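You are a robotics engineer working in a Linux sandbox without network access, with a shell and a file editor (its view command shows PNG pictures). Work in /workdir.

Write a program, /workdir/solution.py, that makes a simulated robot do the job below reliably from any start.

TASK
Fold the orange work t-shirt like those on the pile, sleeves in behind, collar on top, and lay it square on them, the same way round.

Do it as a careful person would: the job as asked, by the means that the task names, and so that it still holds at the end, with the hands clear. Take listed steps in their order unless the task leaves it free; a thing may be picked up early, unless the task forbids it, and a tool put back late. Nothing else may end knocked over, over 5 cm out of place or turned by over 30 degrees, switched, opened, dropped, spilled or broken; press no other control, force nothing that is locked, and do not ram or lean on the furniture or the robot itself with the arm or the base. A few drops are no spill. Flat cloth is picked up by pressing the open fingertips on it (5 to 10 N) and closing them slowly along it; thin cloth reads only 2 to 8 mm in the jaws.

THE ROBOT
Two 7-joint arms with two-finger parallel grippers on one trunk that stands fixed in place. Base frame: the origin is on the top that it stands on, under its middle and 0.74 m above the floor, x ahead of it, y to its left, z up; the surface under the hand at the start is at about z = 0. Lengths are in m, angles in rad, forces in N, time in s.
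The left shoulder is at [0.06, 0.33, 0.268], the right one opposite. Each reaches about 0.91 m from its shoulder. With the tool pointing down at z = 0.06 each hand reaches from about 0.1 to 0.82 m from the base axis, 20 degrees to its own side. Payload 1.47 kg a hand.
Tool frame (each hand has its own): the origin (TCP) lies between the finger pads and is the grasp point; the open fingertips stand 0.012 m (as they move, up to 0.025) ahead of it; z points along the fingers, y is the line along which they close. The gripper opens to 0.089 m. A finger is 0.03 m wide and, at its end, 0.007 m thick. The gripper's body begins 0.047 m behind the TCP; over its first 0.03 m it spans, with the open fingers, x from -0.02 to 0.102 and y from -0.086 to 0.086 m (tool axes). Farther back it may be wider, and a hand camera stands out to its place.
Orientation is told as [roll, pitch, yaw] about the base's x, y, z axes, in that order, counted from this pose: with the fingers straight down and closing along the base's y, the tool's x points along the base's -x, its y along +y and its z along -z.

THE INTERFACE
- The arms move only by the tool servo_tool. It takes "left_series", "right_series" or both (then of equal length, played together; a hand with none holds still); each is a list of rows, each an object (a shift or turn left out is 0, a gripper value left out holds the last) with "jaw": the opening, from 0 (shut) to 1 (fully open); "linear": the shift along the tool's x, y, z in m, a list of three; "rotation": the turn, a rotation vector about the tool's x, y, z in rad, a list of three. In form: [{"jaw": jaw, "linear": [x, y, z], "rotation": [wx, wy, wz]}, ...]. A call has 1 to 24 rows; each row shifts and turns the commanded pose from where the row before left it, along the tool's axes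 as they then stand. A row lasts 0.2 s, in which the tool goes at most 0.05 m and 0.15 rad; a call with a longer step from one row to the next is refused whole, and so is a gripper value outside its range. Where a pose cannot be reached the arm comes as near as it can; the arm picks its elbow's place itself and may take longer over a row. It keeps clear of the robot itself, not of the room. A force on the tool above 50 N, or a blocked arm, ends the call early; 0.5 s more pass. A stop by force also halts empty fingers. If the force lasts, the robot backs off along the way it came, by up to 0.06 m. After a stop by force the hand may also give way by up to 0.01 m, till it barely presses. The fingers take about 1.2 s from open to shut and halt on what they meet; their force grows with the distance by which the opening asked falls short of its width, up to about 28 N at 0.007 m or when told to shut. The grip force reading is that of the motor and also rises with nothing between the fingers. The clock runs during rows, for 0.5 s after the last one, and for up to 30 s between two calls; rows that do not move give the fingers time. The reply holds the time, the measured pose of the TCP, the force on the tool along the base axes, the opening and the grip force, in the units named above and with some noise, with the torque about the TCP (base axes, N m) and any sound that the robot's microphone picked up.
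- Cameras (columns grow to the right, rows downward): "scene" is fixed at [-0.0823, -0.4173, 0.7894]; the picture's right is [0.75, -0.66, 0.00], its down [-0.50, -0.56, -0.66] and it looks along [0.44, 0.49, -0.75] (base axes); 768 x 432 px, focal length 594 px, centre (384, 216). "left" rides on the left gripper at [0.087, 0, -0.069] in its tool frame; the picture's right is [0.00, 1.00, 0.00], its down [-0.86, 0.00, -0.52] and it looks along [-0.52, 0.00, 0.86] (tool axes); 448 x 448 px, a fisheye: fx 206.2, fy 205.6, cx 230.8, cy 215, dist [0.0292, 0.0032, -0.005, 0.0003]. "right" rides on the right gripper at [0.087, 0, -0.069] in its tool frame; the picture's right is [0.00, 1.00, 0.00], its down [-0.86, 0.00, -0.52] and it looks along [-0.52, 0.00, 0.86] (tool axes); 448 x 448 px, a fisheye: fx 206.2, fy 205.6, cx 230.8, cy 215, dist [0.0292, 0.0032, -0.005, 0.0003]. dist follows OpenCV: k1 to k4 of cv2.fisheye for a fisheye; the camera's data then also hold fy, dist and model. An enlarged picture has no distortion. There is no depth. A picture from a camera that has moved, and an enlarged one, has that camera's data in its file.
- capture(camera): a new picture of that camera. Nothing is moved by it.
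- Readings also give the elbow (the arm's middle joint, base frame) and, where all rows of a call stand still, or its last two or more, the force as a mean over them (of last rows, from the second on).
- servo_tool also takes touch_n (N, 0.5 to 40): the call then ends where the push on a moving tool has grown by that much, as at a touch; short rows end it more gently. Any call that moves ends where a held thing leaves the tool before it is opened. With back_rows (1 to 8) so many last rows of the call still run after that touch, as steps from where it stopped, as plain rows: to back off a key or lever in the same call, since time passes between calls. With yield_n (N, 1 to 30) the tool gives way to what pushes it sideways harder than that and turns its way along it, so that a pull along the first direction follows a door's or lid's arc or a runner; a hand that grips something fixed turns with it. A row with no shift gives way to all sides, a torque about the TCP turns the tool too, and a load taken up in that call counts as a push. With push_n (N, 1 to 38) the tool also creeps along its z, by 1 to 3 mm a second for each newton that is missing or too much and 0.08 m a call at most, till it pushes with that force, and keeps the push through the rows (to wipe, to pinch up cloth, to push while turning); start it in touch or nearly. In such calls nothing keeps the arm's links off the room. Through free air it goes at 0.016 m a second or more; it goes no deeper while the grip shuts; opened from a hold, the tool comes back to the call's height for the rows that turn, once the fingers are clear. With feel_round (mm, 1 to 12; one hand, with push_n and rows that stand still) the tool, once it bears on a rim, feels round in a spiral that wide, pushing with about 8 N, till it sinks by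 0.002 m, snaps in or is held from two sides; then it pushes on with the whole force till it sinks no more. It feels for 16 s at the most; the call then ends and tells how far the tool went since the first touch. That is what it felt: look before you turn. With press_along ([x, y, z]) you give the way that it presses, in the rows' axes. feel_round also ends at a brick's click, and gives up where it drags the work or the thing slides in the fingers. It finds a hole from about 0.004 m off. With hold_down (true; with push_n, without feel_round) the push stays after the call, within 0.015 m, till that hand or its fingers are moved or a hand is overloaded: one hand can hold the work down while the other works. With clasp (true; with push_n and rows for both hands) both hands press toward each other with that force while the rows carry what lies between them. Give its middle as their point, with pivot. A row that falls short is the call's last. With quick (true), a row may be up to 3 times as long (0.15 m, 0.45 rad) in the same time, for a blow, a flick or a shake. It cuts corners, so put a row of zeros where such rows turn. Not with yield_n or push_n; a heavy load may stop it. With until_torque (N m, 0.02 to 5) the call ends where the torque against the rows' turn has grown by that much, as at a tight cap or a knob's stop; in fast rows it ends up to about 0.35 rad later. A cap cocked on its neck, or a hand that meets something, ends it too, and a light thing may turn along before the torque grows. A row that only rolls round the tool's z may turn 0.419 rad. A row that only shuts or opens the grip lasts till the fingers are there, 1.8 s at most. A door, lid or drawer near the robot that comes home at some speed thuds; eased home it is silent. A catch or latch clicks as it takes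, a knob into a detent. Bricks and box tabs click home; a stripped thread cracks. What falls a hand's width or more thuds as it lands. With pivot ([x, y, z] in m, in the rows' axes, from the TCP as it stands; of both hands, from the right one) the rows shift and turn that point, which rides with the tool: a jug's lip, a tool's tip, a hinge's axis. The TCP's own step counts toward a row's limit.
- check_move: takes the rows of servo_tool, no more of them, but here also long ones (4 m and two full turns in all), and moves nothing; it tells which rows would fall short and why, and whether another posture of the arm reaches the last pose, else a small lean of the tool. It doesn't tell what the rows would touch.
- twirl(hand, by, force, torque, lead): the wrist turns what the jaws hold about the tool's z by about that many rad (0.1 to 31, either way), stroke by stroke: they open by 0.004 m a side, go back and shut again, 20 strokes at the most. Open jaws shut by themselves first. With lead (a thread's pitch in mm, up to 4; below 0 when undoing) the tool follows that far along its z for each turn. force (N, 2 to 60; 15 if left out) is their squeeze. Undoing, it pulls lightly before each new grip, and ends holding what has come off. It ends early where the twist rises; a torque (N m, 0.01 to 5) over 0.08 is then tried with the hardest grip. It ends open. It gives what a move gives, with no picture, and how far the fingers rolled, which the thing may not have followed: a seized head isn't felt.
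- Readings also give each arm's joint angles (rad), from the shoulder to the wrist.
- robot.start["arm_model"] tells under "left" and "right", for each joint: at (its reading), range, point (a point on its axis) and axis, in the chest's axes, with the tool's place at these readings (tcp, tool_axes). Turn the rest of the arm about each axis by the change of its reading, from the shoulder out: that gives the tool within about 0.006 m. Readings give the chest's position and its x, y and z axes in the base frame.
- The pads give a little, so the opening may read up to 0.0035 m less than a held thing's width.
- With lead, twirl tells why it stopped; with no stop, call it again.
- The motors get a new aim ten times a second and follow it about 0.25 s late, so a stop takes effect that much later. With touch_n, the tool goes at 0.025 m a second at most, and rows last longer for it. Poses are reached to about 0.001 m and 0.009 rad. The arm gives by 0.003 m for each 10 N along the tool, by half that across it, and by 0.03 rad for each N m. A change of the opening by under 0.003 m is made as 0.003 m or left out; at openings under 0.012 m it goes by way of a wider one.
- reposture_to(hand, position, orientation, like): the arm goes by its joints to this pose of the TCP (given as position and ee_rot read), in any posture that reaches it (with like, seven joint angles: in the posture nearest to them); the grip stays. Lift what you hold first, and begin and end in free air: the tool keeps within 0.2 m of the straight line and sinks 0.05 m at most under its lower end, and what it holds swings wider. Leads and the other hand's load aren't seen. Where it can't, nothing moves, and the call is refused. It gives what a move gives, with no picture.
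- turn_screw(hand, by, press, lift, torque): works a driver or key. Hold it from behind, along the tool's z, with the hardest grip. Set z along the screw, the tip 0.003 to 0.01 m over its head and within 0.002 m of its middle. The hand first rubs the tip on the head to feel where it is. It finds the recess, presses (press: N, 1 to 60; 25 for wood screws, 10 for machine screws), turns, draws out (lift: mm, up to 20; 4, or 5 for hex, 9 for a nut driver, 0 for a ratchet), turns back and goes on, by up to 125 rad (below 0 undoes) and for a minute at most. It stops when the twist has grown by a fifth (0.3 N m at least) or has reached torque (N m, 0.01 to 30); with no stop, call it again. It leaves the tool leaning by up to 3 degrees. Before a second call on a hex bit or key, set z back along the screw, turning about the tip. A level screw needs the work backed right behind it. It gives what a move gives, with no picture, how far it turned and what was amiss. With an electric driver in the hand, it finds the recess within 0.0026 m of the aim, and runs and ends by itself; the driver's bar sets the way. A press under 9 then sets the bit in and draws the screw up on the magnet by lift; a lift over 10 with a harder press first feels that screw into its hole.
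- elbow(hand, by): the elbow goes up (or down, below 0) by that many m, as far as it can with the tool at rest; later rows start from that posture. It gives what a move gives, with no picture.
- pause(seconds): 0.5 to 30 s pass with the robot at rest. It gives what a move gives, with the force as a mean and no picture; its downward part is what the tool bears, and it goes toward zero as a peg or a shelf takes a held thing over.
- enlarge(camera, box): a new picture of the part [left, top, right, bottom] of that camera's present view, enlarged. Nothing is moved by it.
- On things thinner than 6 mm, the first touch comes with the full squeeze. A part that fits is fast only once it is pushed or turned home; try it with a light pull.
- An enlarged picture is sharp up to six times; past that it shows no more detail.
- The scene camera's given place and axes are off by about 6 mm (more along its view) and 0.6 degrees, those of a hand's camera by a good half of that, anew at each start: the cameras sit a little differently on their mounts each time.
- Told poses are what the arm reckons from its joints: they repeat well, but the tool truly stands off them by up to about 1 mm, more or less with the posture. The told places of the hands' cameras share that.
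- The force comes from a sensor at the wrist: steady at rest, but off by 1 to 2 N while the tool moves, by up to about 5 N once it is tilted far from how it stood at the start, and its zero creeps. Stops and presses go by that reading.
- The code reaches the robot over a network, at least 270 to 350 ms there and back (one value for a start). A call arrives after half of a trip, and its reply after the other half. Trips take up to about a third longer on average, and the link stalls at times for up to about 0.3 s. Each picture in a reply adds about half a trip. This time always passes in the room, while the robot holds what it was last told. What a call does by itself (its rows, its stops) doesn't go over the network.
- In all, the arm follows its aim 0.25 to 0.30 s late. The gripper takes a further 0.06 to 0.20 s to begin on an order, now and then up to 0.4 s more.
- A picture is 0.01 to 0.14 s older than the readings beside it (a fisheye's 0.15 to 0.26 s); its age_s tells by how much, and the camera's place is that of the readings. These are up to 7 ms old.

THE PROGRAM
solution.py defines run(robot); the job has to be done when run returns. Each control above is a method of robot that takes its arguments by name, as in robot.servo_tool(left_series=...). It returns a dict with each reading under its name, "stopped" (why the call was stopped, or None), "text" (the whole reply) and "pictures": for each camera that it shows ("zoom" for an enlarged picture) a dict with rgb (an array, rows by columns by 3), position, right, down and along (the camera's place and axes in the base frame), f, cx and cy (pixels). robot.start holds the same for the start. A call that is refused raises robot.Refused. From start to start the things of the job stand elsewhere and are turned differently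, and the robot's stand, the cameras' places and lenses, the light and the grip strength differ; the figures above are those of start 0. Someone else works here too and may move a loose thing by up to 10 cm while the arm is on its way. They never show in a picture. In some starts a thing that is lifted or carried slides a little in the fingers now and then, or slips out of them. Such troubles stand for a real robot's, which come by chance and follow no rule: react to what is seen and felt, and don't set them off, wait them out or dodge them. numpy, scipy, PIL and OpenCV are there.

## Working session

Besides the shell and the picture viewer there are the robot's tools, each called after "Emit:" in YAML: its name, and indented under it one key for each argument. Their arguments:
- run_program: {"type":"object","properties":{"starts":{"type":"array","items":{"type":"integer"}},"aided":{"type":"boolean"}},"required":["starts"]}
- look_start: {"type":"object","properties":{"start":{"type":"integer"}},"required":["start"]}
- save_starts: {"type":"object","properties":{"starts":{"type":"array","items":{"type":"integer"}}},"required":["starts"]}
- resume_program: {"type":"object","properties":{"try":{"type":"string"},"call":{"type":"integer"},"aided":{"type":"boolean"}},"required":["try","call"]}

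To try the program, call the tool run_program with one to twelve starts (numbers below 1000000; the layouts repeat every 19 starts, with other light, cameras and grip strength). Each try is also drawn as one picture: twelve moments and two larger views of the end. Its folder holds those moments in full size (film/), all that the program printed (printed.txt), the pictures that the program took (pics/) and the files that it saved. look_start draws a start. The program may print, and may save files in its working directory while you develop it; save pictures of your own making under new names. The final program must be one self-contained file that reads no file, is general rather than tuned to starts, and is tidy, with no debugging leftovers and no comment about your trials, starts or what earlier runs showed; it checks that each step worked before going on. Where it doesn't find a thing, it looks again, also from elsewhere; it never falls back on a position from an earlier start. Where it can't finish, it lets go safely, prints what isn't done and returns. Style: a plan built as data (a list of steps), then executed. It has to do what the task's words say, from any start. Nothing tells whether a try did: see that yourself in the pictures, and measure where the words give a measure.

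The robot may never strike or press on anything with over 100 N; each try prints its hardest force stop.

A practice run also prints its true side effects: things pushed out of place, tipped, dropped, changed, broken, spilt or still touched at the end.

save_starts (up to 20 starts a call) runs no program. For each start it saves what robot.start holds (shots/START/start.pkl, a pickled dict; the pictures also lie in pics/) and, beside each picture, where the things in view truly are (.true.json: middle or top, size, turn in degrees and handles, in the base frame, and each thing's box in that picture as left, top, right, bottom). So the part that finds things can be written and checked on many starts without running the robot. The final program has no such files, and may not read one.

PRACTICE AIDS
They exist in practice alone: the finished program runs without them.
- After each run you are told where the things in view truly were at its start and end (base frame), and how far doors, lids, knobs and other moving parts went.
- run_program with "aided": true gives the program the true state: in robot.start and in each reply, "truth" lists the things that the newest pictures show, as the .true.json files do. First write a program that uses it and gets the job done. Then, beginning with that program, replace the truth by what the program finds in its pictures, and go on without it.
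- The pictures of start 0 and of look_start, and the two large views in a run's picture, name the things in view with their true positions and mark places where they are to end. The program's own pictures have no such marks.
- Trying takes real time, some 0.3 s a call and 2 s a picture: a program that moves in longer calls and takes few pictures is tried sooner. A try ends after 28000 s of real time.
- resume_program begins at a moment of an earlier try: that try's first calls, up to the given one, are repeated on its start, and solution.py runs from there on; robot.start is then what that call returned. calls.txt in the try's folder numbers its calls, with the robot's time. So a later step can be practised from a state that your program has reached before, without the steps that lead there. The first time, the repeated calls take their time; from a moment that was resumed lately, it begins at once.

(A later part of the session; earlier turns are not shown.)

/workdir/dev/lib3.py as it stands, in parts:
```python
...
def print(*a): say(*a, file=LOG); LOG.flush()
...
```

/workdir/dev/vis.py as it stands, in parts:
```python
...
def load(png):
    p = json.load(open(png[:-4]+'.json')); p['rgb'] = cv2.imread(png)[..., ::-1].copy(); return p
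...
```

View /workdir/tmp/o2.jpg

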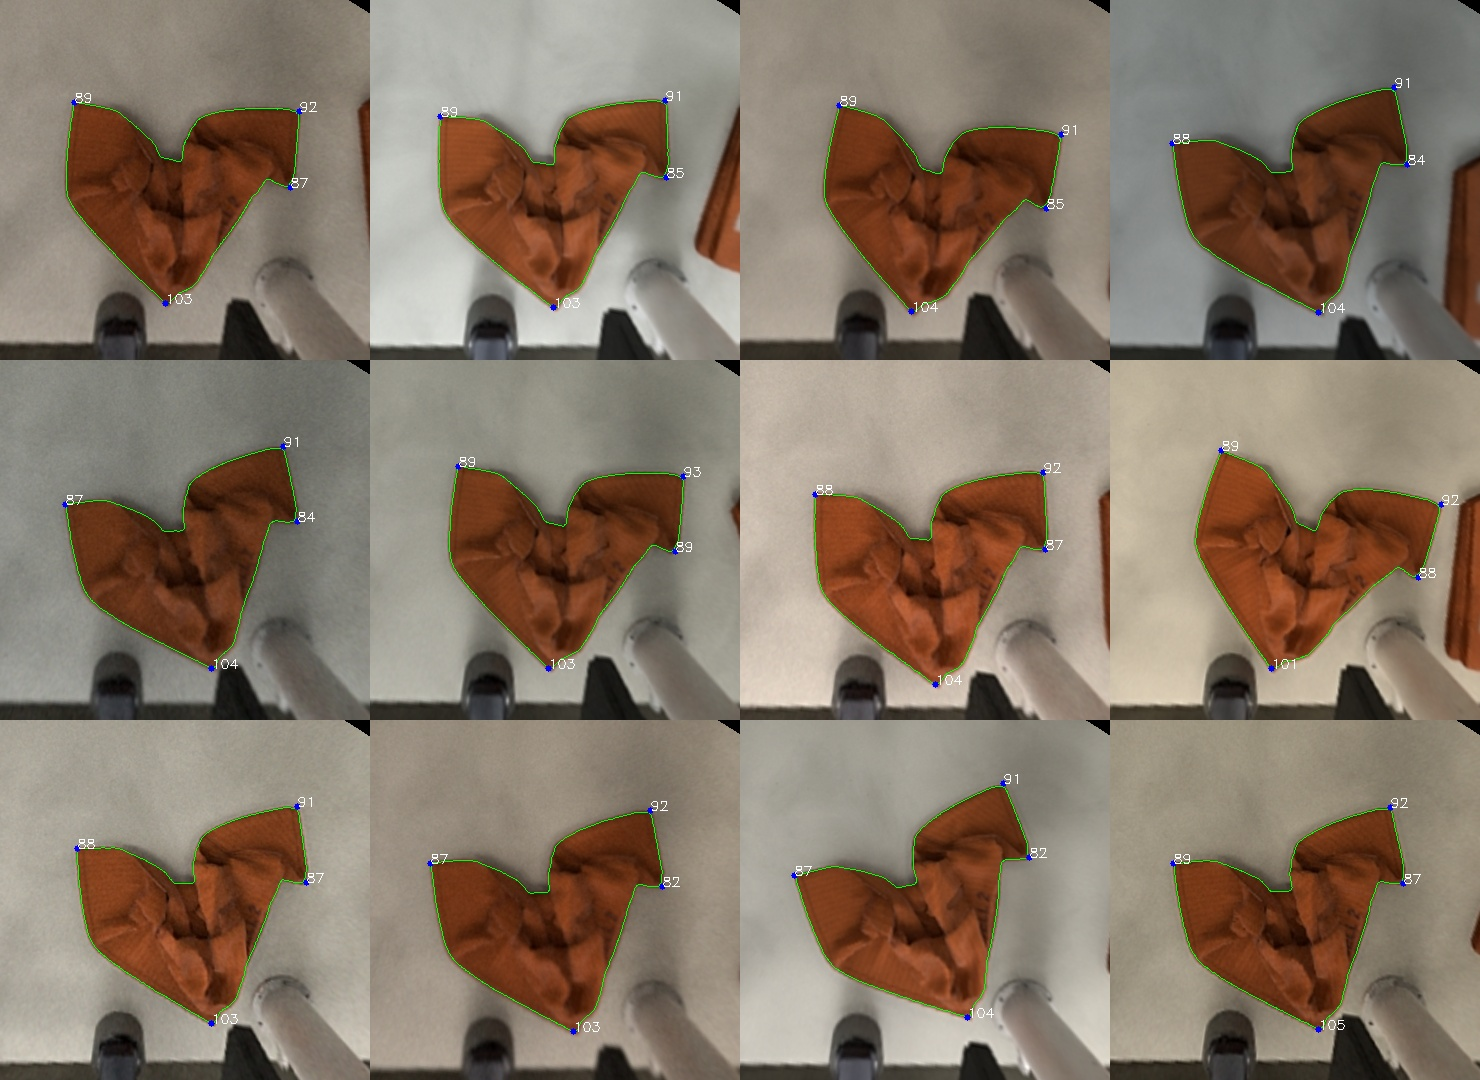

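View /workdir/tmp/o.jpg

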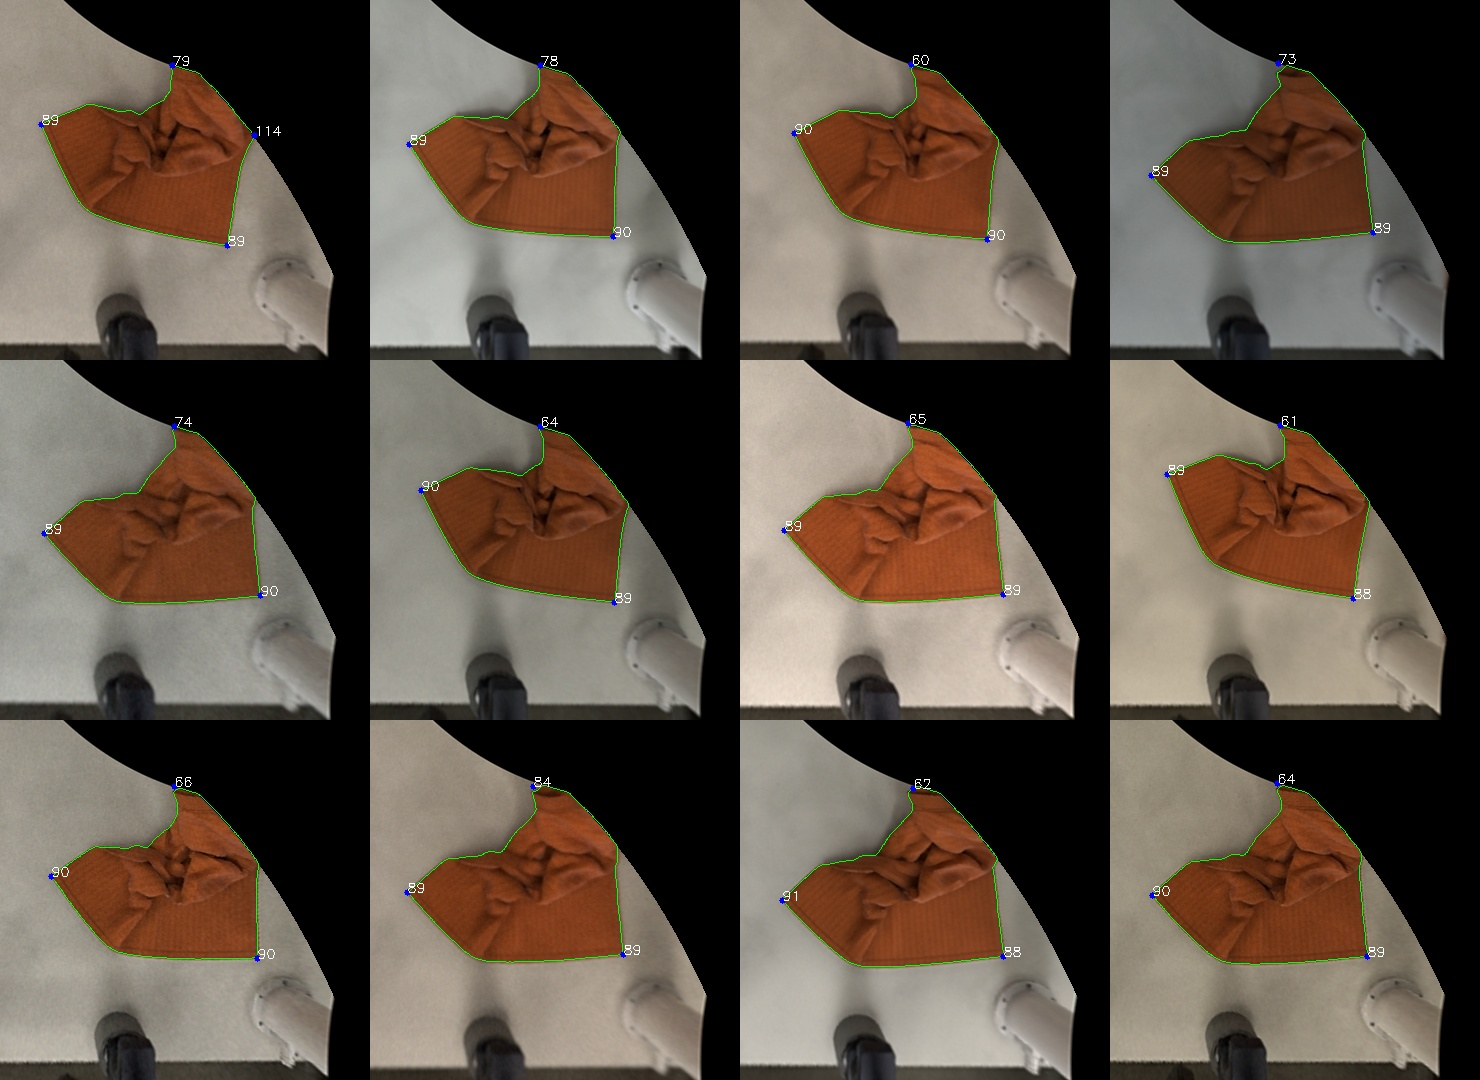

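```bash
cd /workdir; grep -v TRUTH runs/014_start3/log.txt | cut -c1-210 | sed -n '18,62p'; sed -n '14,48p' runs/014_start3/calls.txt | cut -c1-200
```

```text
== laid t=40.7 real 916 
    l [0.2495, 0.4217, 0.031] err 0.002 F [1.1, -0.6, 3.7] w 0.0039 24.1 q [0.34, -0.58, -1.05, 3.02, -0.82, 0.73, -1.48]
    r [0.1773, -0.1657, 0.031] err 0.003 F [2.8, 0.0, 7.2] w 0.0036 23.2 q [0.46, -0.45, 0.67, 3.06, 0.49, 0.64, 2.21]
LAID c [390, 20] ang -92.4 stripe [233, 36] tips [[245, 74], [253, -74]]
   sides [[-210, 166], [-196, 219], [-187, 215], [-180, 219], [-168, 212], [-163, 212]]
   ends [[-419, 218], [-417, 238], [-414, 231], [-410, 246], [-410, 233]]
== looked t=46.5 real 984 
    l [0.4398, 0.0407, 0.4402] err 0.001 F [-0.6, -0.7, 0.2] w 0.0399 0.1 q [0.64, 0.08, 0.01, 1.32, -0.0, 1.74, 0.65]
    r [0.2002, -0.2405, 0.1486] err 0.001 F [0.0, -0.4, 0.3] w 0.0396 0.1 q [0.29, -0.86, 0.27, 2.9, 0.18, 1.34, 1.95]
== pressed t=52.8 real 1016 
    l [0.5237, -0.1757, 0.0267] err 0.003 F [-0.3, 0.1, 4.2] w 0.0405 0.3 q [0.73, 1.01, 0.17, 1.11, -0.16, 1.03, -0.71]
    r [0.237, -0.1785, 0.0271] err 0.004 F [-2.7, -3.8, 16.9] w 0.0408 3.3 q [0.35, -0.34, 0.5, 3.06, 0.39, 0.42, 2.07]
STOPPED stopped in row 1 (right hand): the force on the tool passed its limit at 50 N (the readings are from after the stop); the commanded pose is now the measured one
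== grabbed t=54.7 real 1053 stopped in row 1 (right hand): the force on the tool passed its limit at 50 N (the readings are from after the stop); the commanded pose is now the measured one
    l [0.5236, -0.1763, 0.0279] err 0.000 F [-1.2, -0.1, 1.8] w 0.0039 24.2 q [0.73, 1.02, 0.17, 1.08, -0.16, 1.06, -0.71]
    r [0.2388, -0.1769, 0.0282] err 0.000 F [1.2, -0.7, 3.0] w 0.0039 12.6 q [0.35, -0.34, 0.5, 3.06, 0.39, 0.41, 2.07]
spots [0.19094266 0.14251178] [ 0.20576084 -0.14575266]
== hang t=62.9 real 1239 
    l [0.6002, 0.4361, 0.6682] err 0.003 F [0.4, -1.2, -0.6] w 0.0036 24.4 q [0.02, -0.02, -0.21, 1.14, -0.01, 1.22, -0.24]
    r [0.6021, 0.1482, 0.6674] err 0.005 F [-1.6, 0.8, -1.1] w 0.0036 24.1 q [0.41, 0.4, 0.5, 0.92, -0.33, 0.66, 0.92]
== reversal t=67.4 real 1327 
    l [0.1952, 0.4346, 0.3362] err 0.005 F [-0.2, -1.9, 0.0] w 0.0036 24.0 q [-0.1, -1.02, -0.28, 2.42, -0.2, 1.83, -0.33]
    r [0.1951, 0.1469, 0.3407] err 0.001 F [0.2, 1.7, -0.1] w 0.0036 24.3 q [0.6, 0.08, 0.73, 1.64, -0.05, 1.44, 1.38]
== halved t=71.8 real 1424 
    l [0.517, 0.4334, 0.0322] err 0.003 F [-1.1, -1.7, 2.1] w 0.0036 24.3 q [0.1, 0.35, -0.32, 2.24, 0.21, 0.58, -0.43]
    r [0.5145, 0.1479, 0.0339] err 0.003 F [-0.6, 1.6, 0.7] w 0.0036 23.9 q [0.55, 0.93, 0.4, 1.29, -0.37, 1.0, 1.05]
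HALF c [319, 296] ang 3.7 stripe [226, 38] tips [[273, 52], [267, -52]]
   sides [[-222, 211], [-223, 206], [-223, 221], [-192, 11], [0, 0], [0, 0]]
   ends [[-65, 273], [-73, 272], [-77, 272], [-81, 266], [-83, 258]]
== half t=76.4 real 1484 
    l [0.4398, 0.2916, 0.4371] err 0.003 F [-0.3, 0.0, -0.1] w 0.0396 0.0 q [0.31, -0.27, -0.17, 1.71, -0.04, 1.69, 0.14]
    r [0.4222, -0.1477, 0.2987] err 0.003 F [0.0, 0.1, 0.2] w 0.0405 0.1 q [0.04, -0.26, 0.38, 2.09, 0.1, 1.31, 0.37]
hem [[0.272, 0.201], [0.247, -0.22], [-0.01, -0.163], [0.006, 0.143]]
shove [ 0.209 -0.582] -0.08 [ 0.36  -0.588] 0.0 off -0.008 swerve 0.00
STOPPED stopped in row 10 (right hand): the force on the tool passed its limit at 50 N (the readings are from after the stop); the commanded pose is now the measured one
== shoved t=88.0 real 1502 stopped in row 10 (right hand): the force on the tool passed its limit at 50 N (the readings are from after the stop); the commanded pose is now the measured one
    l [0.4398, 0.2916, 0.437] err 0.003 F [-0.3, -0.1, 0.1] w 0.0396 0.0 q [0.31, -0.27, -0.17, 1.71, -0.04, 1.69, 0.14]
    r [0.1084, -0.5904, 0.0249] err 0.000 F [-2.2, 0.2, 3.2] w 0.0897 0.2 q [-1.16, -0.18, -0.26, 2.96, -0.14, 0.38, 1.87]
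    PILE [ 0.315 -0.578] c [237, -582] ang 3.3 stripe [229, 37] tips [[253, 69], [257, -69]]
   sides [[-134, 135], [-134, 135], [-130, 127], [-131, 128], [0, 0], [0, 0]]
   ends [[-84, 226], [-88, 251], [-88, 243], [-88, 255], [-86, 230]]
shove [ 0.315 -0.578] 0.06 [ 0.385 -0.16 ] 0.08 off -0.001 swerve -0.21
== shoved t=103.5 real 1534 
    l [0.4398, 0.2916, 0.437] err 0.003 F [-0.4, -0.1, 0.3] w 0.0396 0.1 q [0.31, -0.27, -0.17, 1.71, -0.04, 1.69, 0.14]
    r [0.4008, -0.3441, 0.0169] err 0.002 F [0.0, 0.2, -0.3] w 0.0888 0.1 q [0.02, 0.07, -0.06, 2.72, -0.01, 0.36, 1.46]
14 46.5 s servo_tool
15 46.8 s capture
16 50.9 s servo_tool
17 52.8 s servo_tool
18 54.7 s servo_tool
19 59.2 s servo_tool
20 62.9 s servo_tool
21 63.2 s capture
22 67.4 s servo_tool
23 67.7 s capture
24 68.2 s capture
25 71.8 s servo_tool
26 76.4 s servo_tool
27 76.7 s capture
28 81.8 s servo_tool
29 85.3 s servo_tool
30 88.0 s servo_tool
31 93.2 s servo_tool
32 93.5 s capture
33 96.8 s servo_tool
34 100.2 s servo_tool
35 103.5 s servo_tool
36 107.1 s servo_tool
37 107.4 s capture
38 111.9 s servo_tool
39 114.1 s servo_tool
40 118.2 s servo_tool
41 121.7 s servo_tool
42 125.5 s servo_tool
43 125.7 s capture
44 130.0 s servo_tool
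45 130.3 s capture
46 134.1 s servo_tool
47 141.2 s servo_tool
48 141.6 s capture
```

```bash
cd /workdir; cat dev/kin.py; cat dev/mock.py; cat tmp/t3.py; for s in 16 0 11 10 4 17 14 3 5 8 12 13; do echo $s $(grep -A2 "== laid" runs/014_start$s/log.txt | tail -2 | sed 's/ err.*F/ F/; s/ w .* q/ q/' | tr '\n' ' '); done; for s in 16 0 11 10 4 17 14 3 5 8 12 13; do echo $s $(grep -m1 -A2 "== pressed" runs/014_start$s/log.txt | tail -1 | sed 's/ err.*F/ F/; s/ w .* q/ q/' | tr '\n' ' '); done
```

```text
import numpy as np, pickle
from scipy.spatial.transform import Rotation as Rot
from scipy.optimize import least_squares
DOWN = np.diag([-1.0, 1.0, -1.0])
def rot(roll=0.0, pitch=0.0, yaw=0.0):
    return Rot.from_euler("xyz", [roll, pitch, yaw]).as_matrix() @ DOWN
S = pickle.load(open('/workdir/shots/1/start.pkl','rb'))
def rod(a, t):
    K = np.array([[0,-a[2],a[1]],[a[2],0,-a[0]],[-a[1],a[0],0]])
    return np.eye(3) + np.sin(t)*K + (1-np.cos(t))*K@K
class Arm:
    def __init__(s, h, start=S):
        m = start['arm_model'][h]; c = np.array(start['chest position'])
        s.at = np.array(m['at']); s.rng = np.array(m['range']); s.pt = np.array(m['point'])+c; s.ax = np.array(m['axis']); s.ax/=np.linalg.norm(s.ax,axis=1)[:,None]
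        s.tcp = np.array(m['tcp'])+c; s.R = Rot.from_matrix(np.array(m['tool_axes'])).as_matrix()
    def fk(s, q):
        R, t = np.eye(3), np.zeros(3); pts=[]; axs=[]
        for i in range(7):
            pts.append(R@s.pt[i]+t); axs.append(R@s.ax[i])
            Q = rod(s.ax[i], q[i]-s.at[i]); t = t + R@(s.pt[i]-Q@s.pt[i]); R = R@Q
        return R@s.tcp+t, R@s.R, np.array(pts), np.array(axs)
    def ik(s, p, R, q0, it=100):
        q = np.array(q0, float)
        for _ in range(it):
            P, Q, pts, axs = s.fk(q)
            e = np.r_[p-P, 0.3*Rot.from_matrix(R@Q.T).as_rotvec()]
            if np.linalg.norm(e) < 3e-4: break
            J = np.vstack([np.cross(axs, P-pts).T, 0.3*axs.T])
            dq = J.T@np.linalg.solve(J@J.T+4e-4*np.eye(6), e)
            dq *= min(1, 0.3/np.abs(dq).max())
            q = np.clip(q+dq, s.rng[:,0], s.rng[:,1])
        return q, np.linalg.norm(e)
if __name__ == '__main__':
    np.set_printoptions(precision=3, suppress=True, linewidth=200)
    for h in ('left','right'):
        a = Arm(h); print(h, a.fk(np.zeros(7))); print(a.fk(a.at)[:2], S['arm_model'][h]['tool_axes'])
import sys,os,pickle,importlib.util,numpy as np
sys.path.insert(0,'/workdir/dev'); os.chdir('/workdir/tmp')
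import kin, vis
from scipy.spatial.transform import Rotation as Rot
class Mock:
    def __init__(s,n,pics,truths=None):
        s.start=pickle.load(open('/workdir/shots/%d/start.pkl'%n,'rb')); s.r=dict(s.start); s.pics=list(pics); s.truths=truths or []; s.t=0
        s.P={h:(np.array(s.r[h+'_position']),Rot.from_euler('xyz',s.r[h+'_ee_rot']).as_matrix()@kin.DOWN) for h in ('left','right')}; s.calls=0; s.trace=[]
    def reply(s):
        r=dict(s.r); r['time']=s.t; r['text']=''; r['stopped']=None
        for h,(p,R) in s.P.items(): r[h+'_position']=p.round(4).tolist(); r[h+'_ee_rot']=Rot.from_matrix(R@kin.DOWN).as_euler('xyz').tolist()
        return r
    def servo_tool(s,left_series=None,right_series=None,**kw):
        n=0
        if left_series and right_series: assert len(left_series)==len(right_series)
        for i in range(len(left_series or right_series)):
          for h,rows in (('left',left_series),('right',right_series)):
            if not rows: continue
            assert 1<=len(rows)<=24; n=len(rows); w=rows[i]
            p,R=s.P[h]; l=np.array(w.get('linear',(0,0,0))); v=np.array(w.get('rotation',(0,0,0)))
            assert np.linalg.norm(l)<=0.05 and (np.linalg.norm(v)<=0.15 or (np.hypot(v[0],v[1])<1e-6 and np.linalg.norm(l)<1e-6 and abs(v[2])<0.419)),(l,v)
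            s.P[h]=(p+R@l,R@Rot.from_rotvec(v).as_matrix())
            if 'jaw' in w: s.r[h+'_width']=max(w['jaw']*0.0887,0.0035); s.r[h+'_grip_force']=28 if w['jaw']==0 else 0
          s.trace.append(dict(s.P))
        s.t+=0.2*n+0.85; s.calls+=1; return s.reply()
    def capture(s,camera):
        r=s.reply(); s.t+=0.5
        if camera=='scene' or not s.pics: r['pictures']={camera:s.start['pictures'][camera]}; return r
        f,t=s.pics.pop(0); r['pictures']={camera:vis.load('/workdir/runs/'+f+'.png')}
        if t: r['truth']=[dict(own_corners=t,neck=0,lies_open=0,top_z=0)]
        return r
    def enlarge(s,**k): return s.reply()
    def pause(s,**k): return s.reply()
def solution():
    sp=importlib.util.spec_from_file_location('sol','/workdir/solution.py'); m=importlib.util.module_from_spec(sp); sp.loader.exec_module(m); return m
import sys; sys.path.insert(0,'/workdir/dev')
from mock import *
import copy
def shifted(f,dx,dy):
    return (f,None,dx,dy)
_cap=Mock.capture
def cap(s,camera):
    if camera=='scene': return _cap(s,camera)
    it=s.pics[0]; s.pics[0]=it[:2]; r=_cap(s,camera)
    if len(it)>2: r['pictures'][camera]['position']=np.array(r['pictures'][camera]['position'])+(it[2],it[3],it[4] if len(it)>4 else 0)
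    return r
Mock.capture=cap
for v,n in enumerate([16,0,11,10,4,17,14,3,5,8,12,13]):
    m=solution()
    T=[[0.438, 0.095, 0.002], [0.021, -0.096, 0.002], [0.423, -0.334, 0.002], [0.263, -0.047, 0.07]]; T2=[T[0],[0.08,-0.165,0],T[2],T[3]]
    R='009_start16/pics/'; pile='008_start16/pics/004_right'
    pics=[(R+'003_left',T),(pile,None),(R+'008_left',T2),(R+'011_left',None),('009_start0/pics/030_right',None),(pile,None),(pile,None),('013_start11/pics/036_left',None,-0.03,0),
      (pile,None,0.07,0),(pile,None,0.07,0.47),(pile,None),(pile,None,0.07,0.47,0.02),(pile,None,0.06,0,0.02),(pile,None,0,0,0.02)]
    r=Mock(n,pics); m.run(r); print(v,r.calls,round(r.t))
16 l [0.2501, 0.4214, 0.031] F [1.5, -0.4, 3.3] q [0.28, -0.54, -0.98, 3.03, -0.76, 0.68, -1.52] r [0.1767, -0.1664, 0.0312] F [1.5, 0.0, 4.7] q [0.44, -0.47, 0.69, 3.06, 0.52, 0.64, 2.18]
0 l [0.2498, 0.4208, 0.0308] F [1.7, -0.4, 4.1] q [0.14, -0.46, -0.79, 3.05, -0.6, 0.62, -1.62] r [0.1766, -0.1658, 0.0317] F [2.0, 0.0, 4.9] q [0.95, -0.4, 0.01, 3.08, -0.0, 0.58, 2.53]
11 l [0.2502, 0.4213, 0.0314] F [0.7, -0.7, 1.3] q [0.06, -0.44, -0.69, 3.05, -0.52, 0.6, -1.68] r [0.1764, -0.1652, 0.03] F [2.2, -0.3, 3.7] q [0.47, -0.44, 0.65, 3.06, 0.48, 0.63, 2.21]
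10 l [0.2707, 0.42, 0.0305] F [2.4, -1.4, 5.1] q [0.26, -0.46, -0.9, 3.03, -0.72, 0.55, -1.51] r [0.1771, -0.1654, 0.0314] F [1.9, 0.8, 3.7] q [0.45, -0.46, 0.68, 3.06, 0.5, 0.64, 2.2]
4 l [0.2612, 0.4204, 0.0311] F [1.2, -0.4, 3.2] q [0.29, -0.5, -0.95, 3.03, -0.75, 0.63, -1.5] r [0.1758, -0.1653, 0.0309] F [1.4, 0.2, 2.8] q [0.47, -0.45, 0.66, 3.06, 0.48, 0.64, 2.22]
17 l [0.25, 0.4202, 0.0307] F [1.7, -1.5, 3.5] q [0.16, -0.48, -0.82, 3.05, -0.62, 0.63, -1.61] r [0.1771, -0.1659, 0.031] F [2.1, -0.2, 4.7] q [0.45, -0.46, 0.68, 3.06, 0.49, 0.64, 2.2]
14 l [0.2707, 0.4204, 0.0309] F [1.6, -0.1, 5.5] q [0.31, -0.48, -0.96, 3.02, -0.76, 0.58, -1.48] r [0.177, -0.1657, 0.0309] F [2.5, 0.1, 6.9] q [0.44, -0.46, 0.7, 3.06, 0.51, 0.64, 2.19]
3 l [0.2495, 0.4217, 0.031] F [1.1, -0.6, 3.7] q [0.34, -0.58, -1.05, 3.02, -0.82, 0.73, -1.48] r [0.1773, -0.1657, 0.031] F [2.8, 0.0, 7.2] q [0.46, -0.45, 0.67, 3.06, 0.49, 0.64, 2.21]
5 l [0.2613, 0.4217, 0.0314] F [1.5, -0.7, 4.0] q [0.28, -0.5, -0.95, 3.02, -0.74, 0.63, -1.51] r [0.1777, -0.1662, 0.0308] F [2.2, -0.2, 5.2] q [0.44, -0.46, 0.69, 3.06, 0.51, 0.64, 2.19]
8 l [0.25, 0.4215, 0.0304] F [1.0, 0.2, 2.7] q [0.21, -0.49, -0.88, 3.04, -0.67, 0.65, -1.58] r [0.1763, -0.166, 0.0309] F [1.9, 0.2, 2.9] q [0.47, -0.45, 0.66, 3.06, 0.48, 0.64, 2.22]
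12 l [0.2706, 0.4201, 0.0306] F [1.1, -0.5, 3.3] q [0.3, -0.47, -0.94, 3.02, -0.74, 0.57, -1.49] r [0.1763, -0.1647, 0.0316] F [2.5, -0.8, 5.3] q [0.45, -0.46, 0.68, 3.06, 0.5, 0.65, 2.2]
13 l [0.2598, 0.4208, 0.0304] F [1.0, -0.8, 2.1] q [0.06, -0.41, -0.66, 3.05, -0.51, 0.55, -1.67] r [0.1764, -0.1661, 0.0306] F [1.9, -0.5, 4.9] q [0.45, -0.46, 0.68, 3.06, 0.5, 0.64, 2.19]
16 r [0.2, -0.1751, 0.028] F [-1.0, -2.8, 11.5] q [0.48, -0.43, 0.57, 3.1, 0.38, 0.52, 2.24]
0 r [0.2261, -0.1803, 0.027] F [0.3, -0.5, 8.3] q [0.81, -0.35, -0.09, 3.09, -0.14, 0.43, 2.45]
11 r [0.1977, -0.1661, 0.027] F [0.7, -2.7, 11.9] q [0.45, -0.41, 0.63, 3.08, 0.42, 0.51, 2.27]
10 r [0.1903, -0.1749, 0.0278] F [1.5, -2.5, 9.8] q [0.52, -0.44, 0.56, 3.1, 0.36, 0.54, 2.33]
4 r [0.233, -0.1706, 0.0273] F [-1.3, -2.7, 10.3] q [0.35, -0.34, 0.53, 3.05, 0.43, 0.42, 2.05]
17 r [0.2198, -0.1692, 0.0277] F [-2.3, -2.2, 10.9] q [0.39, -0.38, 0.57, 3.07, 0.44, 0.45, 2.09]
14 r [0.1966, -0.1713, 0.0275] F [-1.2, -4.1, 16.7] q [0.51, -0.43, 0.55, 3.1, 0.36, 0.5, 2.26]
3 r [0.237, -0.1785, 0.0271] F [-2.7, -3.8, 16.9] q [0.35, -0.34, 0.5, 3.06, 0.39, 0.42, 2.07]
5 r [0.2176, -0.1718, 0.0277] F [-2.0, -3.7, 14.6] q [0.37, -0.39, 0.6, 3.07, 0.44, 0.47, 2.13]
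8 r [0.1776, -0.1733, 0.0279] F [1.8, -2.5, 9.2] q [0.62, -0.46, 0.54, 3.11, 0.31, 0.56, 2.43]
12 r [0.2396, -0.1683, 0.0265] F [-2.1, -1.4, 12.0] q [0.33, -0.31, 0.53, 3.04, 0.42, 0.4, 2.09]
13 r [0.2138, -0.1695, 0.0276] F [-0.4, -3.4, 13.2] q [0.39, -0.39, 0.61, 3.07, 0.45, 0.48, 2.13]
```

```bash
cd /workdir; for s in 16 0 11 10 4 17 14 3 5 8 12 13; do echo "$s $(grep -m1 '^shove' runs/014_start$s/log.txt) $(grep -m1 -A2 '== shoved' runs/014_start$s/log.txt | tail -1)" | cut -c1-220; done; for s in 16 0 11 10 4 17 14 3 5 8 12 13; do echo $s; grep -E "^shove|PTRUTH" runs/014_start$s/log.txt | cut -c1-110; done; python3 - <<'E'
import pickle
for n in (3,16,0,7):
    s=pickle.load(open('/workdir/shots/%d/start.pkl'%n,'rb')); print(n, s['chest position'], s['chest axes']); 
print(s['text'][:1500])
E
```

```text
16 shove [ 0.314 -0.625] 0.15 [ 0.36  -0.622] 0.0 off 0.035 swerve 0.00     r [0.1342, -0.5866, 0.0186] err 0.001 F [-0.4, -0.2, 0.3] w 0.0888 0.1 q [-0.95, -0.16, -0.4, 2.97, -0.19, 0.32, 1.98]
0 shove [ 0.265 -0.586] -0.26 [ 0.36  -0.602] -0.06 off -0.033 swerve 0.00     r [0.1331, -0.6207, 0.0191] err 0.002 F [0.0, -0.2, 0.0] w 0.0884 0.0 q [-0.29, -0.1, -1.1, 2.85, -0.26, 0.35, 2.06]
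11 shove [ 0.179 -0.659] -0.09 [ 0.36  -0.668] 0.0 off -0.008 swerve 0.00     r [0.1349, -0.6754, 0.0177] err 0.002 F [-0.1, -0.3, 0.0] w 0.0888 0.1 q [-0.83, 0.11, -0.5, 2.67, 0.14, 0.37, 1.69]
10 shove [ 0.17  -0.576] -0.03 [ 0.36  -0.579] 0.0 off -0.002 swerve 0.00     r [0.1332, -0.5791, 0.0179] err 0.002 F [-0.5, 0.2, 0.0] w 0.0888 0.0 q [-0.83, -0.19, -0.54, 2.98, -0.31, 0.33, 2.07]
4 shove [ 0.298 -0.687] 0.16 [ 0.36  -0.682] 0.0 off 0.035 swerve -0.00     r [0.1327, -0.6462, 0.0177] err 0.002 F [0.1, -0.1, 0.4] w 0.0883 0.0 q [-0.93, 0.02, -0.41, 2.77, 0.04, 0.35, 1.77]
17 shove [ 0.265 -0.661] 0.4 [ 0.36  -0.631] 0.2 off 0.032 swerve 0.00     r [0.1315, -0.6462, 0.0197] err 0.001 F [0.3, 0.3, 0.2] w 0.0887 0.2 q [-0.81, 0.01, -0.53, 2.78, 0.02, 0.35, 1.58]
14 shove [ 0.246 -0.62 ] 0.11 [ 0.36  -0.614] 0.0 off 0.015 swerve 0.00     r [0.1355, -0.5982, 0.0154] err 0.004 F [0.2, -0.1, 0.1] w 0.089 0.1 q [-0.87, -0.1, -0.47, 2.92, -0.14, 0.32, 1.94]
3 shove [ 0.209 -0.582] -0.08 [ 0.36  -0.588] 0.0 off -0.008 swerve 0.00     r [0.1084, -0.5904, 0.0249] err 0.000 F [-2.2, 0.2, 3.2] w 0.0897 0.2 q [-1.16, -0.18, -0.26, 2.96, -0.14, 0.38, 1.87]
5 shove [ 0.301 -0.702] 0.01 [ 0.36  -0.701] 0.0 off 0.003 swerve -0.00     r [0.1334, -0.6986, 0.0191] err 0.000 F [0.1, 0.0, 0.2] w 0.0883 0.2 q [-0.99, 0.15, -0.36, 2.6, 0.14, 0.4, 1.66]
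8 shove [ 0.245 -0.673] -0.23 [ 0.36  -0.688] -0.03 off -0.028 swerve 0.00     r [0.1338, -0.7092, 0.0188] err 0.002 F [0.0, 0.4, -0.3] w 0.0888 0.0 q [-0.8, 0.2, -0.54, 2.55, 0.25, 0.43, 1.61]
12 shove [ 0.282 -0.667] -0.12 [ 0.36  -0.672] 0.0 off -0.024 swerve -0.00     r [0.1322, -0.6954, 0.0186] err 0.001 F [-0.4, 0.0, 0.2] w 0.0889 0.0 q [-1.1, 0.14, -0.26, 2.6, 0.09, 0.4, 1.7]
13 shove [ 0.29  -0.675] -0.29 [ 0.36  -0.689] -0.09 off -0.035 swerve 0.00     r [0.1326, -0.7044, 0.0186] err 0.002 F [0.5, -0.9, 0.1] w 0.0888 0.2 q [-1.11, 0.16, -0.25, 2.58, 0.11, 0.41, 1.78]
16
    PTRUTH [([0.312, -0.628, 0.029], 8.0, 0), ([0.314, -0.616, 0.009], 5.0, 0)]
shove [ 0.314 -0.625] 0.15 [ 0.36  -0.622] 0.0 off 0.035 swerve 0.00
    PTRUTH [([0.362, -0.616, 0.029], 3.0, 0), ([0.367, -0.609, 0.009], 0.0, 0)]
shove [ 0.365 -0.616] 0.05 [ 0.385 -0.16 ] 0.08 off -0.001 swerve -0.11
    PTRUTH [([0.377, -0.162, 0.029], 6.0, 0), ([0.381, -0.157, 0.009], 5.0, 0)]
    PTRUTH [([0.377, -0.162, 0.029], 6.0, 0)]
shove [ 0.38  -0.159] 0.11 [ 0.314 -0.625] 0.09 off 0.001 swerve -0.24
    PTRUTH [([0.311, -0.622, 0.029], 4.0, 0), ([0.315, -0.617, 0.009], 4.0, 0)]
0
    PTRUTH [([0.266, -0.59, 0.029], -16.0, 0), ([0.269, -0.58, 0.009], -19.0, 0)]
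shove [ 0.265 -0.586] -0.26 [ 0.36  -0.602] -0.06 off -0.033 swerve 0.00
    PTRUTH [([0.363, -0.593, 0.029], -2.0, 0), ([0.37, -0.592, 0.009], -4.0, 0)]
shove [ 0.363 -0.592] -0.03 [ 0.385 -0.16 ] 0.08 off -0.004 swerve -0.07
    PTRUTH [([0.38, -0.162, 0.029], 7.0, 0), ([0.386, -0.157, 0.009], 5.0, 0)]
    PTRUTH [([0.38, -0.162, 0.029], 7.0, 0)]
shove [ 0.379 -0.16 ] 0.12 [ 0.305 -0.597] -0.26 off 0.014 swerve -0.10
    PTRUTH [([0.304, -0.594, 0.029], -16.0, 0), ([0.308, -0.591, 0.009], -16.0, 0)]
shove [ 0.3   -0.593] -0.27 [ 0.265 -0.586] -0.26 off -0.003 swerve 0.02
    PTRUTH [([0.269, -0.587, 0.029], -15.0, 0), ([0.278, -0.587, 0.009], -16.0, 0)]
11
    PTRUTH [([0.184, -0.664, 0.029], -7.0, 0), ([0.188, -0.664, 0.009], -10.0, 0)]
shove [ 0.179 -0.659] -0.09 [ 0.36  -0.668] 0.0 off -0.008 swerve 0.00
    PTRUTH [([0.364, -0.659, 0.029], 2.0, 0), ([0.371, -0.654, 0.009], -1.0, 0)]
shove [ 0.361 -0.655] 0.03 [ 0.385 -0.16 ] 0.08 off -0.002 swerve -0.10
    PTRUTH [([0.386, -0.16, 0.029], 6.0, 0), ([0.39, -0.155, 0.009], 5.0, 0)]
    PTRUTH [([0.386, -0.16, 0.029], 6.0, 0)]
shove [ 0.381 -0.158] 0.11 [ 0.305 -0.671] -0.09 off 0.006 swerve -0.15
    PTRUTH [([0.308, -0.666, 0.029], -6.0, 0), ([0.313, -0.673, 0.009], -6.0, 0)]
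shove [ 0.299 -0.664] -0.1 [ 0.179 -0.659] -0.09 off -0.001 swerve 0.05
    PTRUTH [([0.184, -0.662, 0.029], -5.0, 0), ([0.195, -0.669, 0.009], -6.0, 0)]
10
    PTRUTH [([0.166, -0.571, 0.029], -2.0, 0), ([0.171, -0.57, 0.009], -5.0, 0)]
shove [ 0.17  -0.576] -0.03 [ 0.36  -0.579] 0.0 off -0.002 swerve 0.00
    PTRUTH [([0.363, -0.565, 0.029], 2.0, 0), ([0.369, -0.56, 0.009], -1.0, 0)]
shove [ 0.363 -0.573] 0.03 [ 0.385 -0.16 ] 0.08 off -0.002 swerve -0.11
    PTRUTH [([0.381, -0.16, 0.029], 6.0, 0), ([0.384, -0.155, 0.009], 5.0, 0)]
    PTRUTH [([0.381, -0.16, 0.029], 6.0, 0)]
shove [ 0.384 -0.164] 0.11 [ 0.305 -0.58 ] -0.03 off 0.005 swerve -0.21
    PTRUTH [([0.305, -0.574, 0.029], -3.0, 0), ([0.309, -0.576, 0.009], -3.0, 0)]
shove [ 0.304 -0.578] -0.04 [ 0.17  -0.576] -0.03 off -0.002 swerve 0.02
    PTRUTH [([0.174, -0.574, 0.029], -1.0, 0), ([0.186, -0.576, 0.009], -2.0, 0)]
4
    PTRUTH [([0.304, -0.689, 0.029], 8.0, 0), ([0.307, -0.677, 0.009], 6.0, 0)]
shove [ 0.298 -0.687] 0.16 [ 0.36  -0.682] 0.0 off 0.035 swerve -0.00
    PTRUTH [([0.362, -0.674, 0.029], 4.0, 0), ([0.366, -0.667, 0.009], 1.0, 0)]
shove [ 0.357 -0.671] 0.06 [ 0.385 -0.16 ] 0.08 off -0.001 swerve -0.12
    PTRUTH [([0.389, -0.161, 0.029], 5.0, 0), ([0.393, -0.157, 0.009], 4.0, 0)]
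    PTRUTH [([0.389, -0.161, 0.029], 6.0, 0)]
shove [ 0.384 -0.16 ] 0.09 [ 0.305 -0.686] 0.09 off 0.000 swerve -0.24
    PTRUTH [([0.318, -0.682, 0.029], 4.0, 0), ([0.321, -0.677, 0.009], 4.0, 0)]
17
    PTRUTH [([0.27, -0.658, 0.029], 23.0, 0), ([0.269, -0.66, 0.009], 20.0, 0)]
shove [ 0.265 -0.661] 0.4 [ 0.36  -0.631] 0.2 off 0.032 swerve 0.00
    PTRUTH [([0.36, -0.628, 0.029], 14.0, 0), ([0.362, -0.619, 0.009], 11.0, 0)]
shove [ 0.354 -0.631] 0.22 [ 0.385 -0.16 ] 0.08 off 0.005 swerve -0.22
    PTRUTH [([0.397, -0.162, 0.029], 5.0, 0), ([0.4, -0.157, 0.009], 5.0, 0)]
    PTRUTH [([0.397, -0.162, 0.029], 5.0, 0)]
shove [ 0.392 -0.164] 0.09 [ 0.305 -0.644] 0.09 off 0.000 swerve -0.24
    PTRUTH [([0.32, -0.64, 0.029], 4.0, 0), ([0.323, -0.634, 0.009], 4.0, 0)]
shove [ 0.312 -0.647] 0.07 [ 0.265 -0.661] 0.4 off -0.035 swerve 0.02
    PTRUTH [([0.259, -0.647, 0.029], 19.0, 0), ([0.267, -0.652, 0.009], 19.0, 0)]
14
    PTRUTH [([0.246, -0.62, 0.029], 5.0, 0), ([0.249, -0.611, 0.009], 3.0, 0)]
shove [ 0.246 -0.62 ] 0.11 [ 0.36  -0.614] 0.0 off 0.015 swerve 0.00
    PTRUTH [([0.365, -0.603, 0.029], 3.0, 0), ([0.37, -0.596, 0.009], 1.0, 0)]
shove [ 0.365 -0.605] 0.06 [ 0.385 -0.16 ] 0.08 off -0.001 swerve -0.11
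    PTRUTH [([0.382, -0.161, 0.029], 6.0, 0), ([0.387, -0.156, 0.009], 5.0, 0)]
    PTRUTH [([0.382, -0.161, 0.029], 6.0, 0)]
shove [ 0.381 -0.161] 0.11 [ 0.305 -0.613] 0.09 off 0.001 swerve -0.23
    PTRUTH [([0.311, -0.609, 0.029], 4.0, 0), ([0.316, -0.604, 0.009], 4.0, 0)]
shove [ 0.308 -0.619] 0.01 [ 0.246 -0.62 ] 0.11 off -0.025 swerve -0.03
    PTRUTH [([0.249, -0.6, 0.029], 5.0, 0), ([0.259, -0.594, 0.009], 5.0, 0)]
3
    PTRUTH [([0.208, -0.585, 0.029], -5.0, 0), ([0.213, -0.588, 0.009], -7.0, 0)]
shove [ 0.209 -0.582] -0.08 [ 0.36  -0.588] 0.0 off -0.008 swerve 0.00
    PTRUTH [([0.314, -0.578, 0.029], 4.0, 0), ([0.312, -0.57, 0.009], 2.0, 0)]
shove [ 0.315 -0.578] 0.06 [ 0.385 -0.16 ] 0.08 off -0.001 swerve -0.21
    PTRUTH [([0.38, -0.163, 0.029], 5.0, 0), ([0.379, -0.158, 0.009], 5.0, 0)]
    PTRUTH [([0.38, -0.163, 0.029], 5.0, 0)]
shove [ 0.379 -0.16 ] 0.09 [ 0.305 -0.59 ] -0.08 off 0.006 swerve -0.18
    PTRUTH [([0.303, -0.587, 0.029], -6.0, 0), ([0.302, -0.593, 0.009], -6.0, 0)]
shove [ 0.301 -0.588] -0.13 [ 0.209 -0.582] -0.08 off -0.010 swerve 0.05
    PTRUTH [([0.211, -0.576, 0.029], -4.0, 0), ([0.223, -0.585, 0.009], -5.0, 0)]
5
    PTRUTH [([0.307, -0.7, 0.029], -1.0, 0), ([0.312, -0.698, 0.009], -4.0, 0)]
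shove [ 0.301 -0.702] 0.01 [ 0.36  -0.701] 0.0 off 0.003 swerve -0.00
    PTRUTH [([0.364, -0.688, 0.029], 2.0, 0), ([0.369, -0.683, 0.009], 0.0, 0)]
shove [ 0.358 -0.69 ] 0.03 [ 0.385 -0.16 ] 0.08 off -0.001 swerve -0.11
    PTRUTH [([0.392, -0.161, 0.029], 5.0, 0), ([0.394, -0.156, 0.009], 5.0, 0)]
    PTRUTH [([0.392, -0.161, 0.029], 5.0, 0)]
shove [ 0.385 -0.165] 0.1 [ 0.305 -0.702] 0.01 off 0.003 swerve -0.20
    PTRUTH [([0.316, -0.699, 0.029], -2.0, 0), ([0.32, -0.698, 0.009], -1.0, 0)]
8
    PTRUTH [([0.247, -0.686, 0.029], -15.0, 0), ([0.25, -0.678, 0.009], -18.0, 0)]
shove [ 0.245 -0.673] -0.23 [ 0.36  -0.688] -0.03 off -0.028 swerve 0.00
    PTRUTH [([0.365, -0.69, 0.029], 0.0, 0), ([0.37, -0.687, 0.009], -3.0, 0)]
shove [ 0.366 -0.681] -0.01 [ 0.385 -0.16 ] 0.08 off -0.003 swerve -0.07
    PTRUTH [([0.377, -0.162, 0.029], 6.0, 0), ([0.38, -0.156, 0.009], 5.0, 0)]
    PTRUTH [([0.377, -0.162, 0.029], 6.0, 0)]
shove [ 0.372 -0.151] 0.11 [ 0.305 -0.687] -0.23 off 0.010 swerve -0.07
    PTRUTH [([0.312, -0.685, 0.029], -13.0, 0), ([0.315, -0.685, 0.009], -14.0, 0)]
shove [ 0.306 -0.672] -0.24 [ 0.245 -0.673] -0.23 off -0.004 swerve 0.03
    PTRUTH [([0.249, -0.679, 0.029], -13.0, 0), ([0.257, -0.683, 0.009], -14.0, 0)]
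12
    PTRUTH [([0.285, -0.665, 0.029], -9.0, 0), ([0.29, -0.663, 0.009], -11.0, 0)]
shove [ 0.282 -0.667] -0.12 [ 0.36  -0.672] 0.0 off -0.024 swerve -0.00
    PTRUTH [([0.361, -0.661, 0.029], 1.0, 0), ([0.368, -0.657, 0.009], -2.0, 0)]
shove [ 0.356 -0.663] 0.01 [ 0.385 -0.16 ] 0.08 off -0.002 swerve -0.10
    PTRUTH [([0.391, -0.162, 0.029], 5.0, 0), ([0.394, -0.157, 0.009], 5.0, 0)]
    PTRUTH [([0.391, -0.163, 0.029], 5.0, 0)]
shove [ 0.388 -0.163] 0.1 [ 0.305 -0.67 ] -0.12 off 0.007 swerve -0.15
    PTRUTH [([0.307, -0.668, 0.029], -8.0, 0), ([0.309, -0.675, 0.009], -8.0, 0)]
shove [ 0.299 -0.671] -0.14 [ 0.282 -0.667] -0.12 off -0.023 swerve -0.01
    PTRUTH [([0.285, -0.661, 0.029], -7.0, 0), ([0.295, -0.671, 0.009], -8.0, 0)]
13
    PTRUTH [([0.298, -0.676, 0.029], -18.0, 0), ([0.301, -0.664, 0.009], -21.0, 0)]
shove [ 0.29  -0.675] -0.29 [ 0.36  -0.689] -0.09 off -0.035 swerve 0.00
    PTRUTH [([0.365, -0.679, 0.029], -4.0, 0), ([0.371, -0.681, 0.009], -7.0, 0)]
shove [ 0.357 -0.679] -0.08 [ 0.385 -0.16 ] 0.08 off -0.005 swerve -0.05
    PTRUTH [([0.393, -0.162, 0.029], 6.0, 0), ([0.395, -0.157, 0.009], 5.0, 0)]
    PTRUTH [([0.393, -0.162, 0.029], 6.0, 0)]
shove [ 0.387 -0.163] 0.09 [ 0.305 -0.68 ] -0.29 off 0.012 swerve -0.06
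    PTRUTH [([0.312, -0.678, 0.029], -18.0, 0), ([0.312, -0.674, 0.009], -17.0, 0)]
3 [-0.0, -0.0002, 0.268] [[1.0, -0.0004, 0.0], [0.0004, 1.0, 0.0], [0.0, 0.0, 1.0]]
16 [0.0, 0.0, 0.2679] [[1.0, -0.0004, 0.0], [0.0004, 1.0, 0.0], [0.0, 0.0, 1.0]]
0 [-0.0, 0.0, 0.268] [[1.0, -0.0004, 0.0], [0.0004, 1.0, 0.0], [0.0, 0.0, 1.0]]
7 [-0.0001, 0.0001, 0.268] [[1.0, 0.0, 0.0], [0.0, 1.0, 0.0], [0.0, 0.0, 1.0]]
time: 0.0
left_position: [0.3876, -0.0544, 0.2783]
left_ee_rot: [0.0, 0.0, -0.001]
left_force: [0.0, 0.0, 0.0]
left_wrist_torque: [0.0, 0.0, 0.0]
left_width: 0.0888
left_grip_force: 0.1
left_joint angles: [0.782, 0.093, 0.087, 1.785, -0.009, 1.264, -2.272]
left_elbow: [0.113, 0.2711, 0.555]
right_position: [0.3815, -0.5151, 0.3339]
right_ee_rot: [0.0, 0.0, 0.0]
right_force: [0.0, 0.0, 0.0]
right_wrist_torque: [0.0, 0.0, 0.0]
right_width: 0.0888
right_grip_force: 0.0
right_joint angles: [-1.126, -0.424, 0.482, 2.096, 0.194, 1.428, 2.433]
right_elbow: [0.0482, -0.2489, 0.554]
chest position: [-0.0001, 0.0001, 0.268]
chest axes: [[1.0, 0.0, 0.0], [0.0, 1.0, 0.0], [0.0, 0.0, 1.0]]
```

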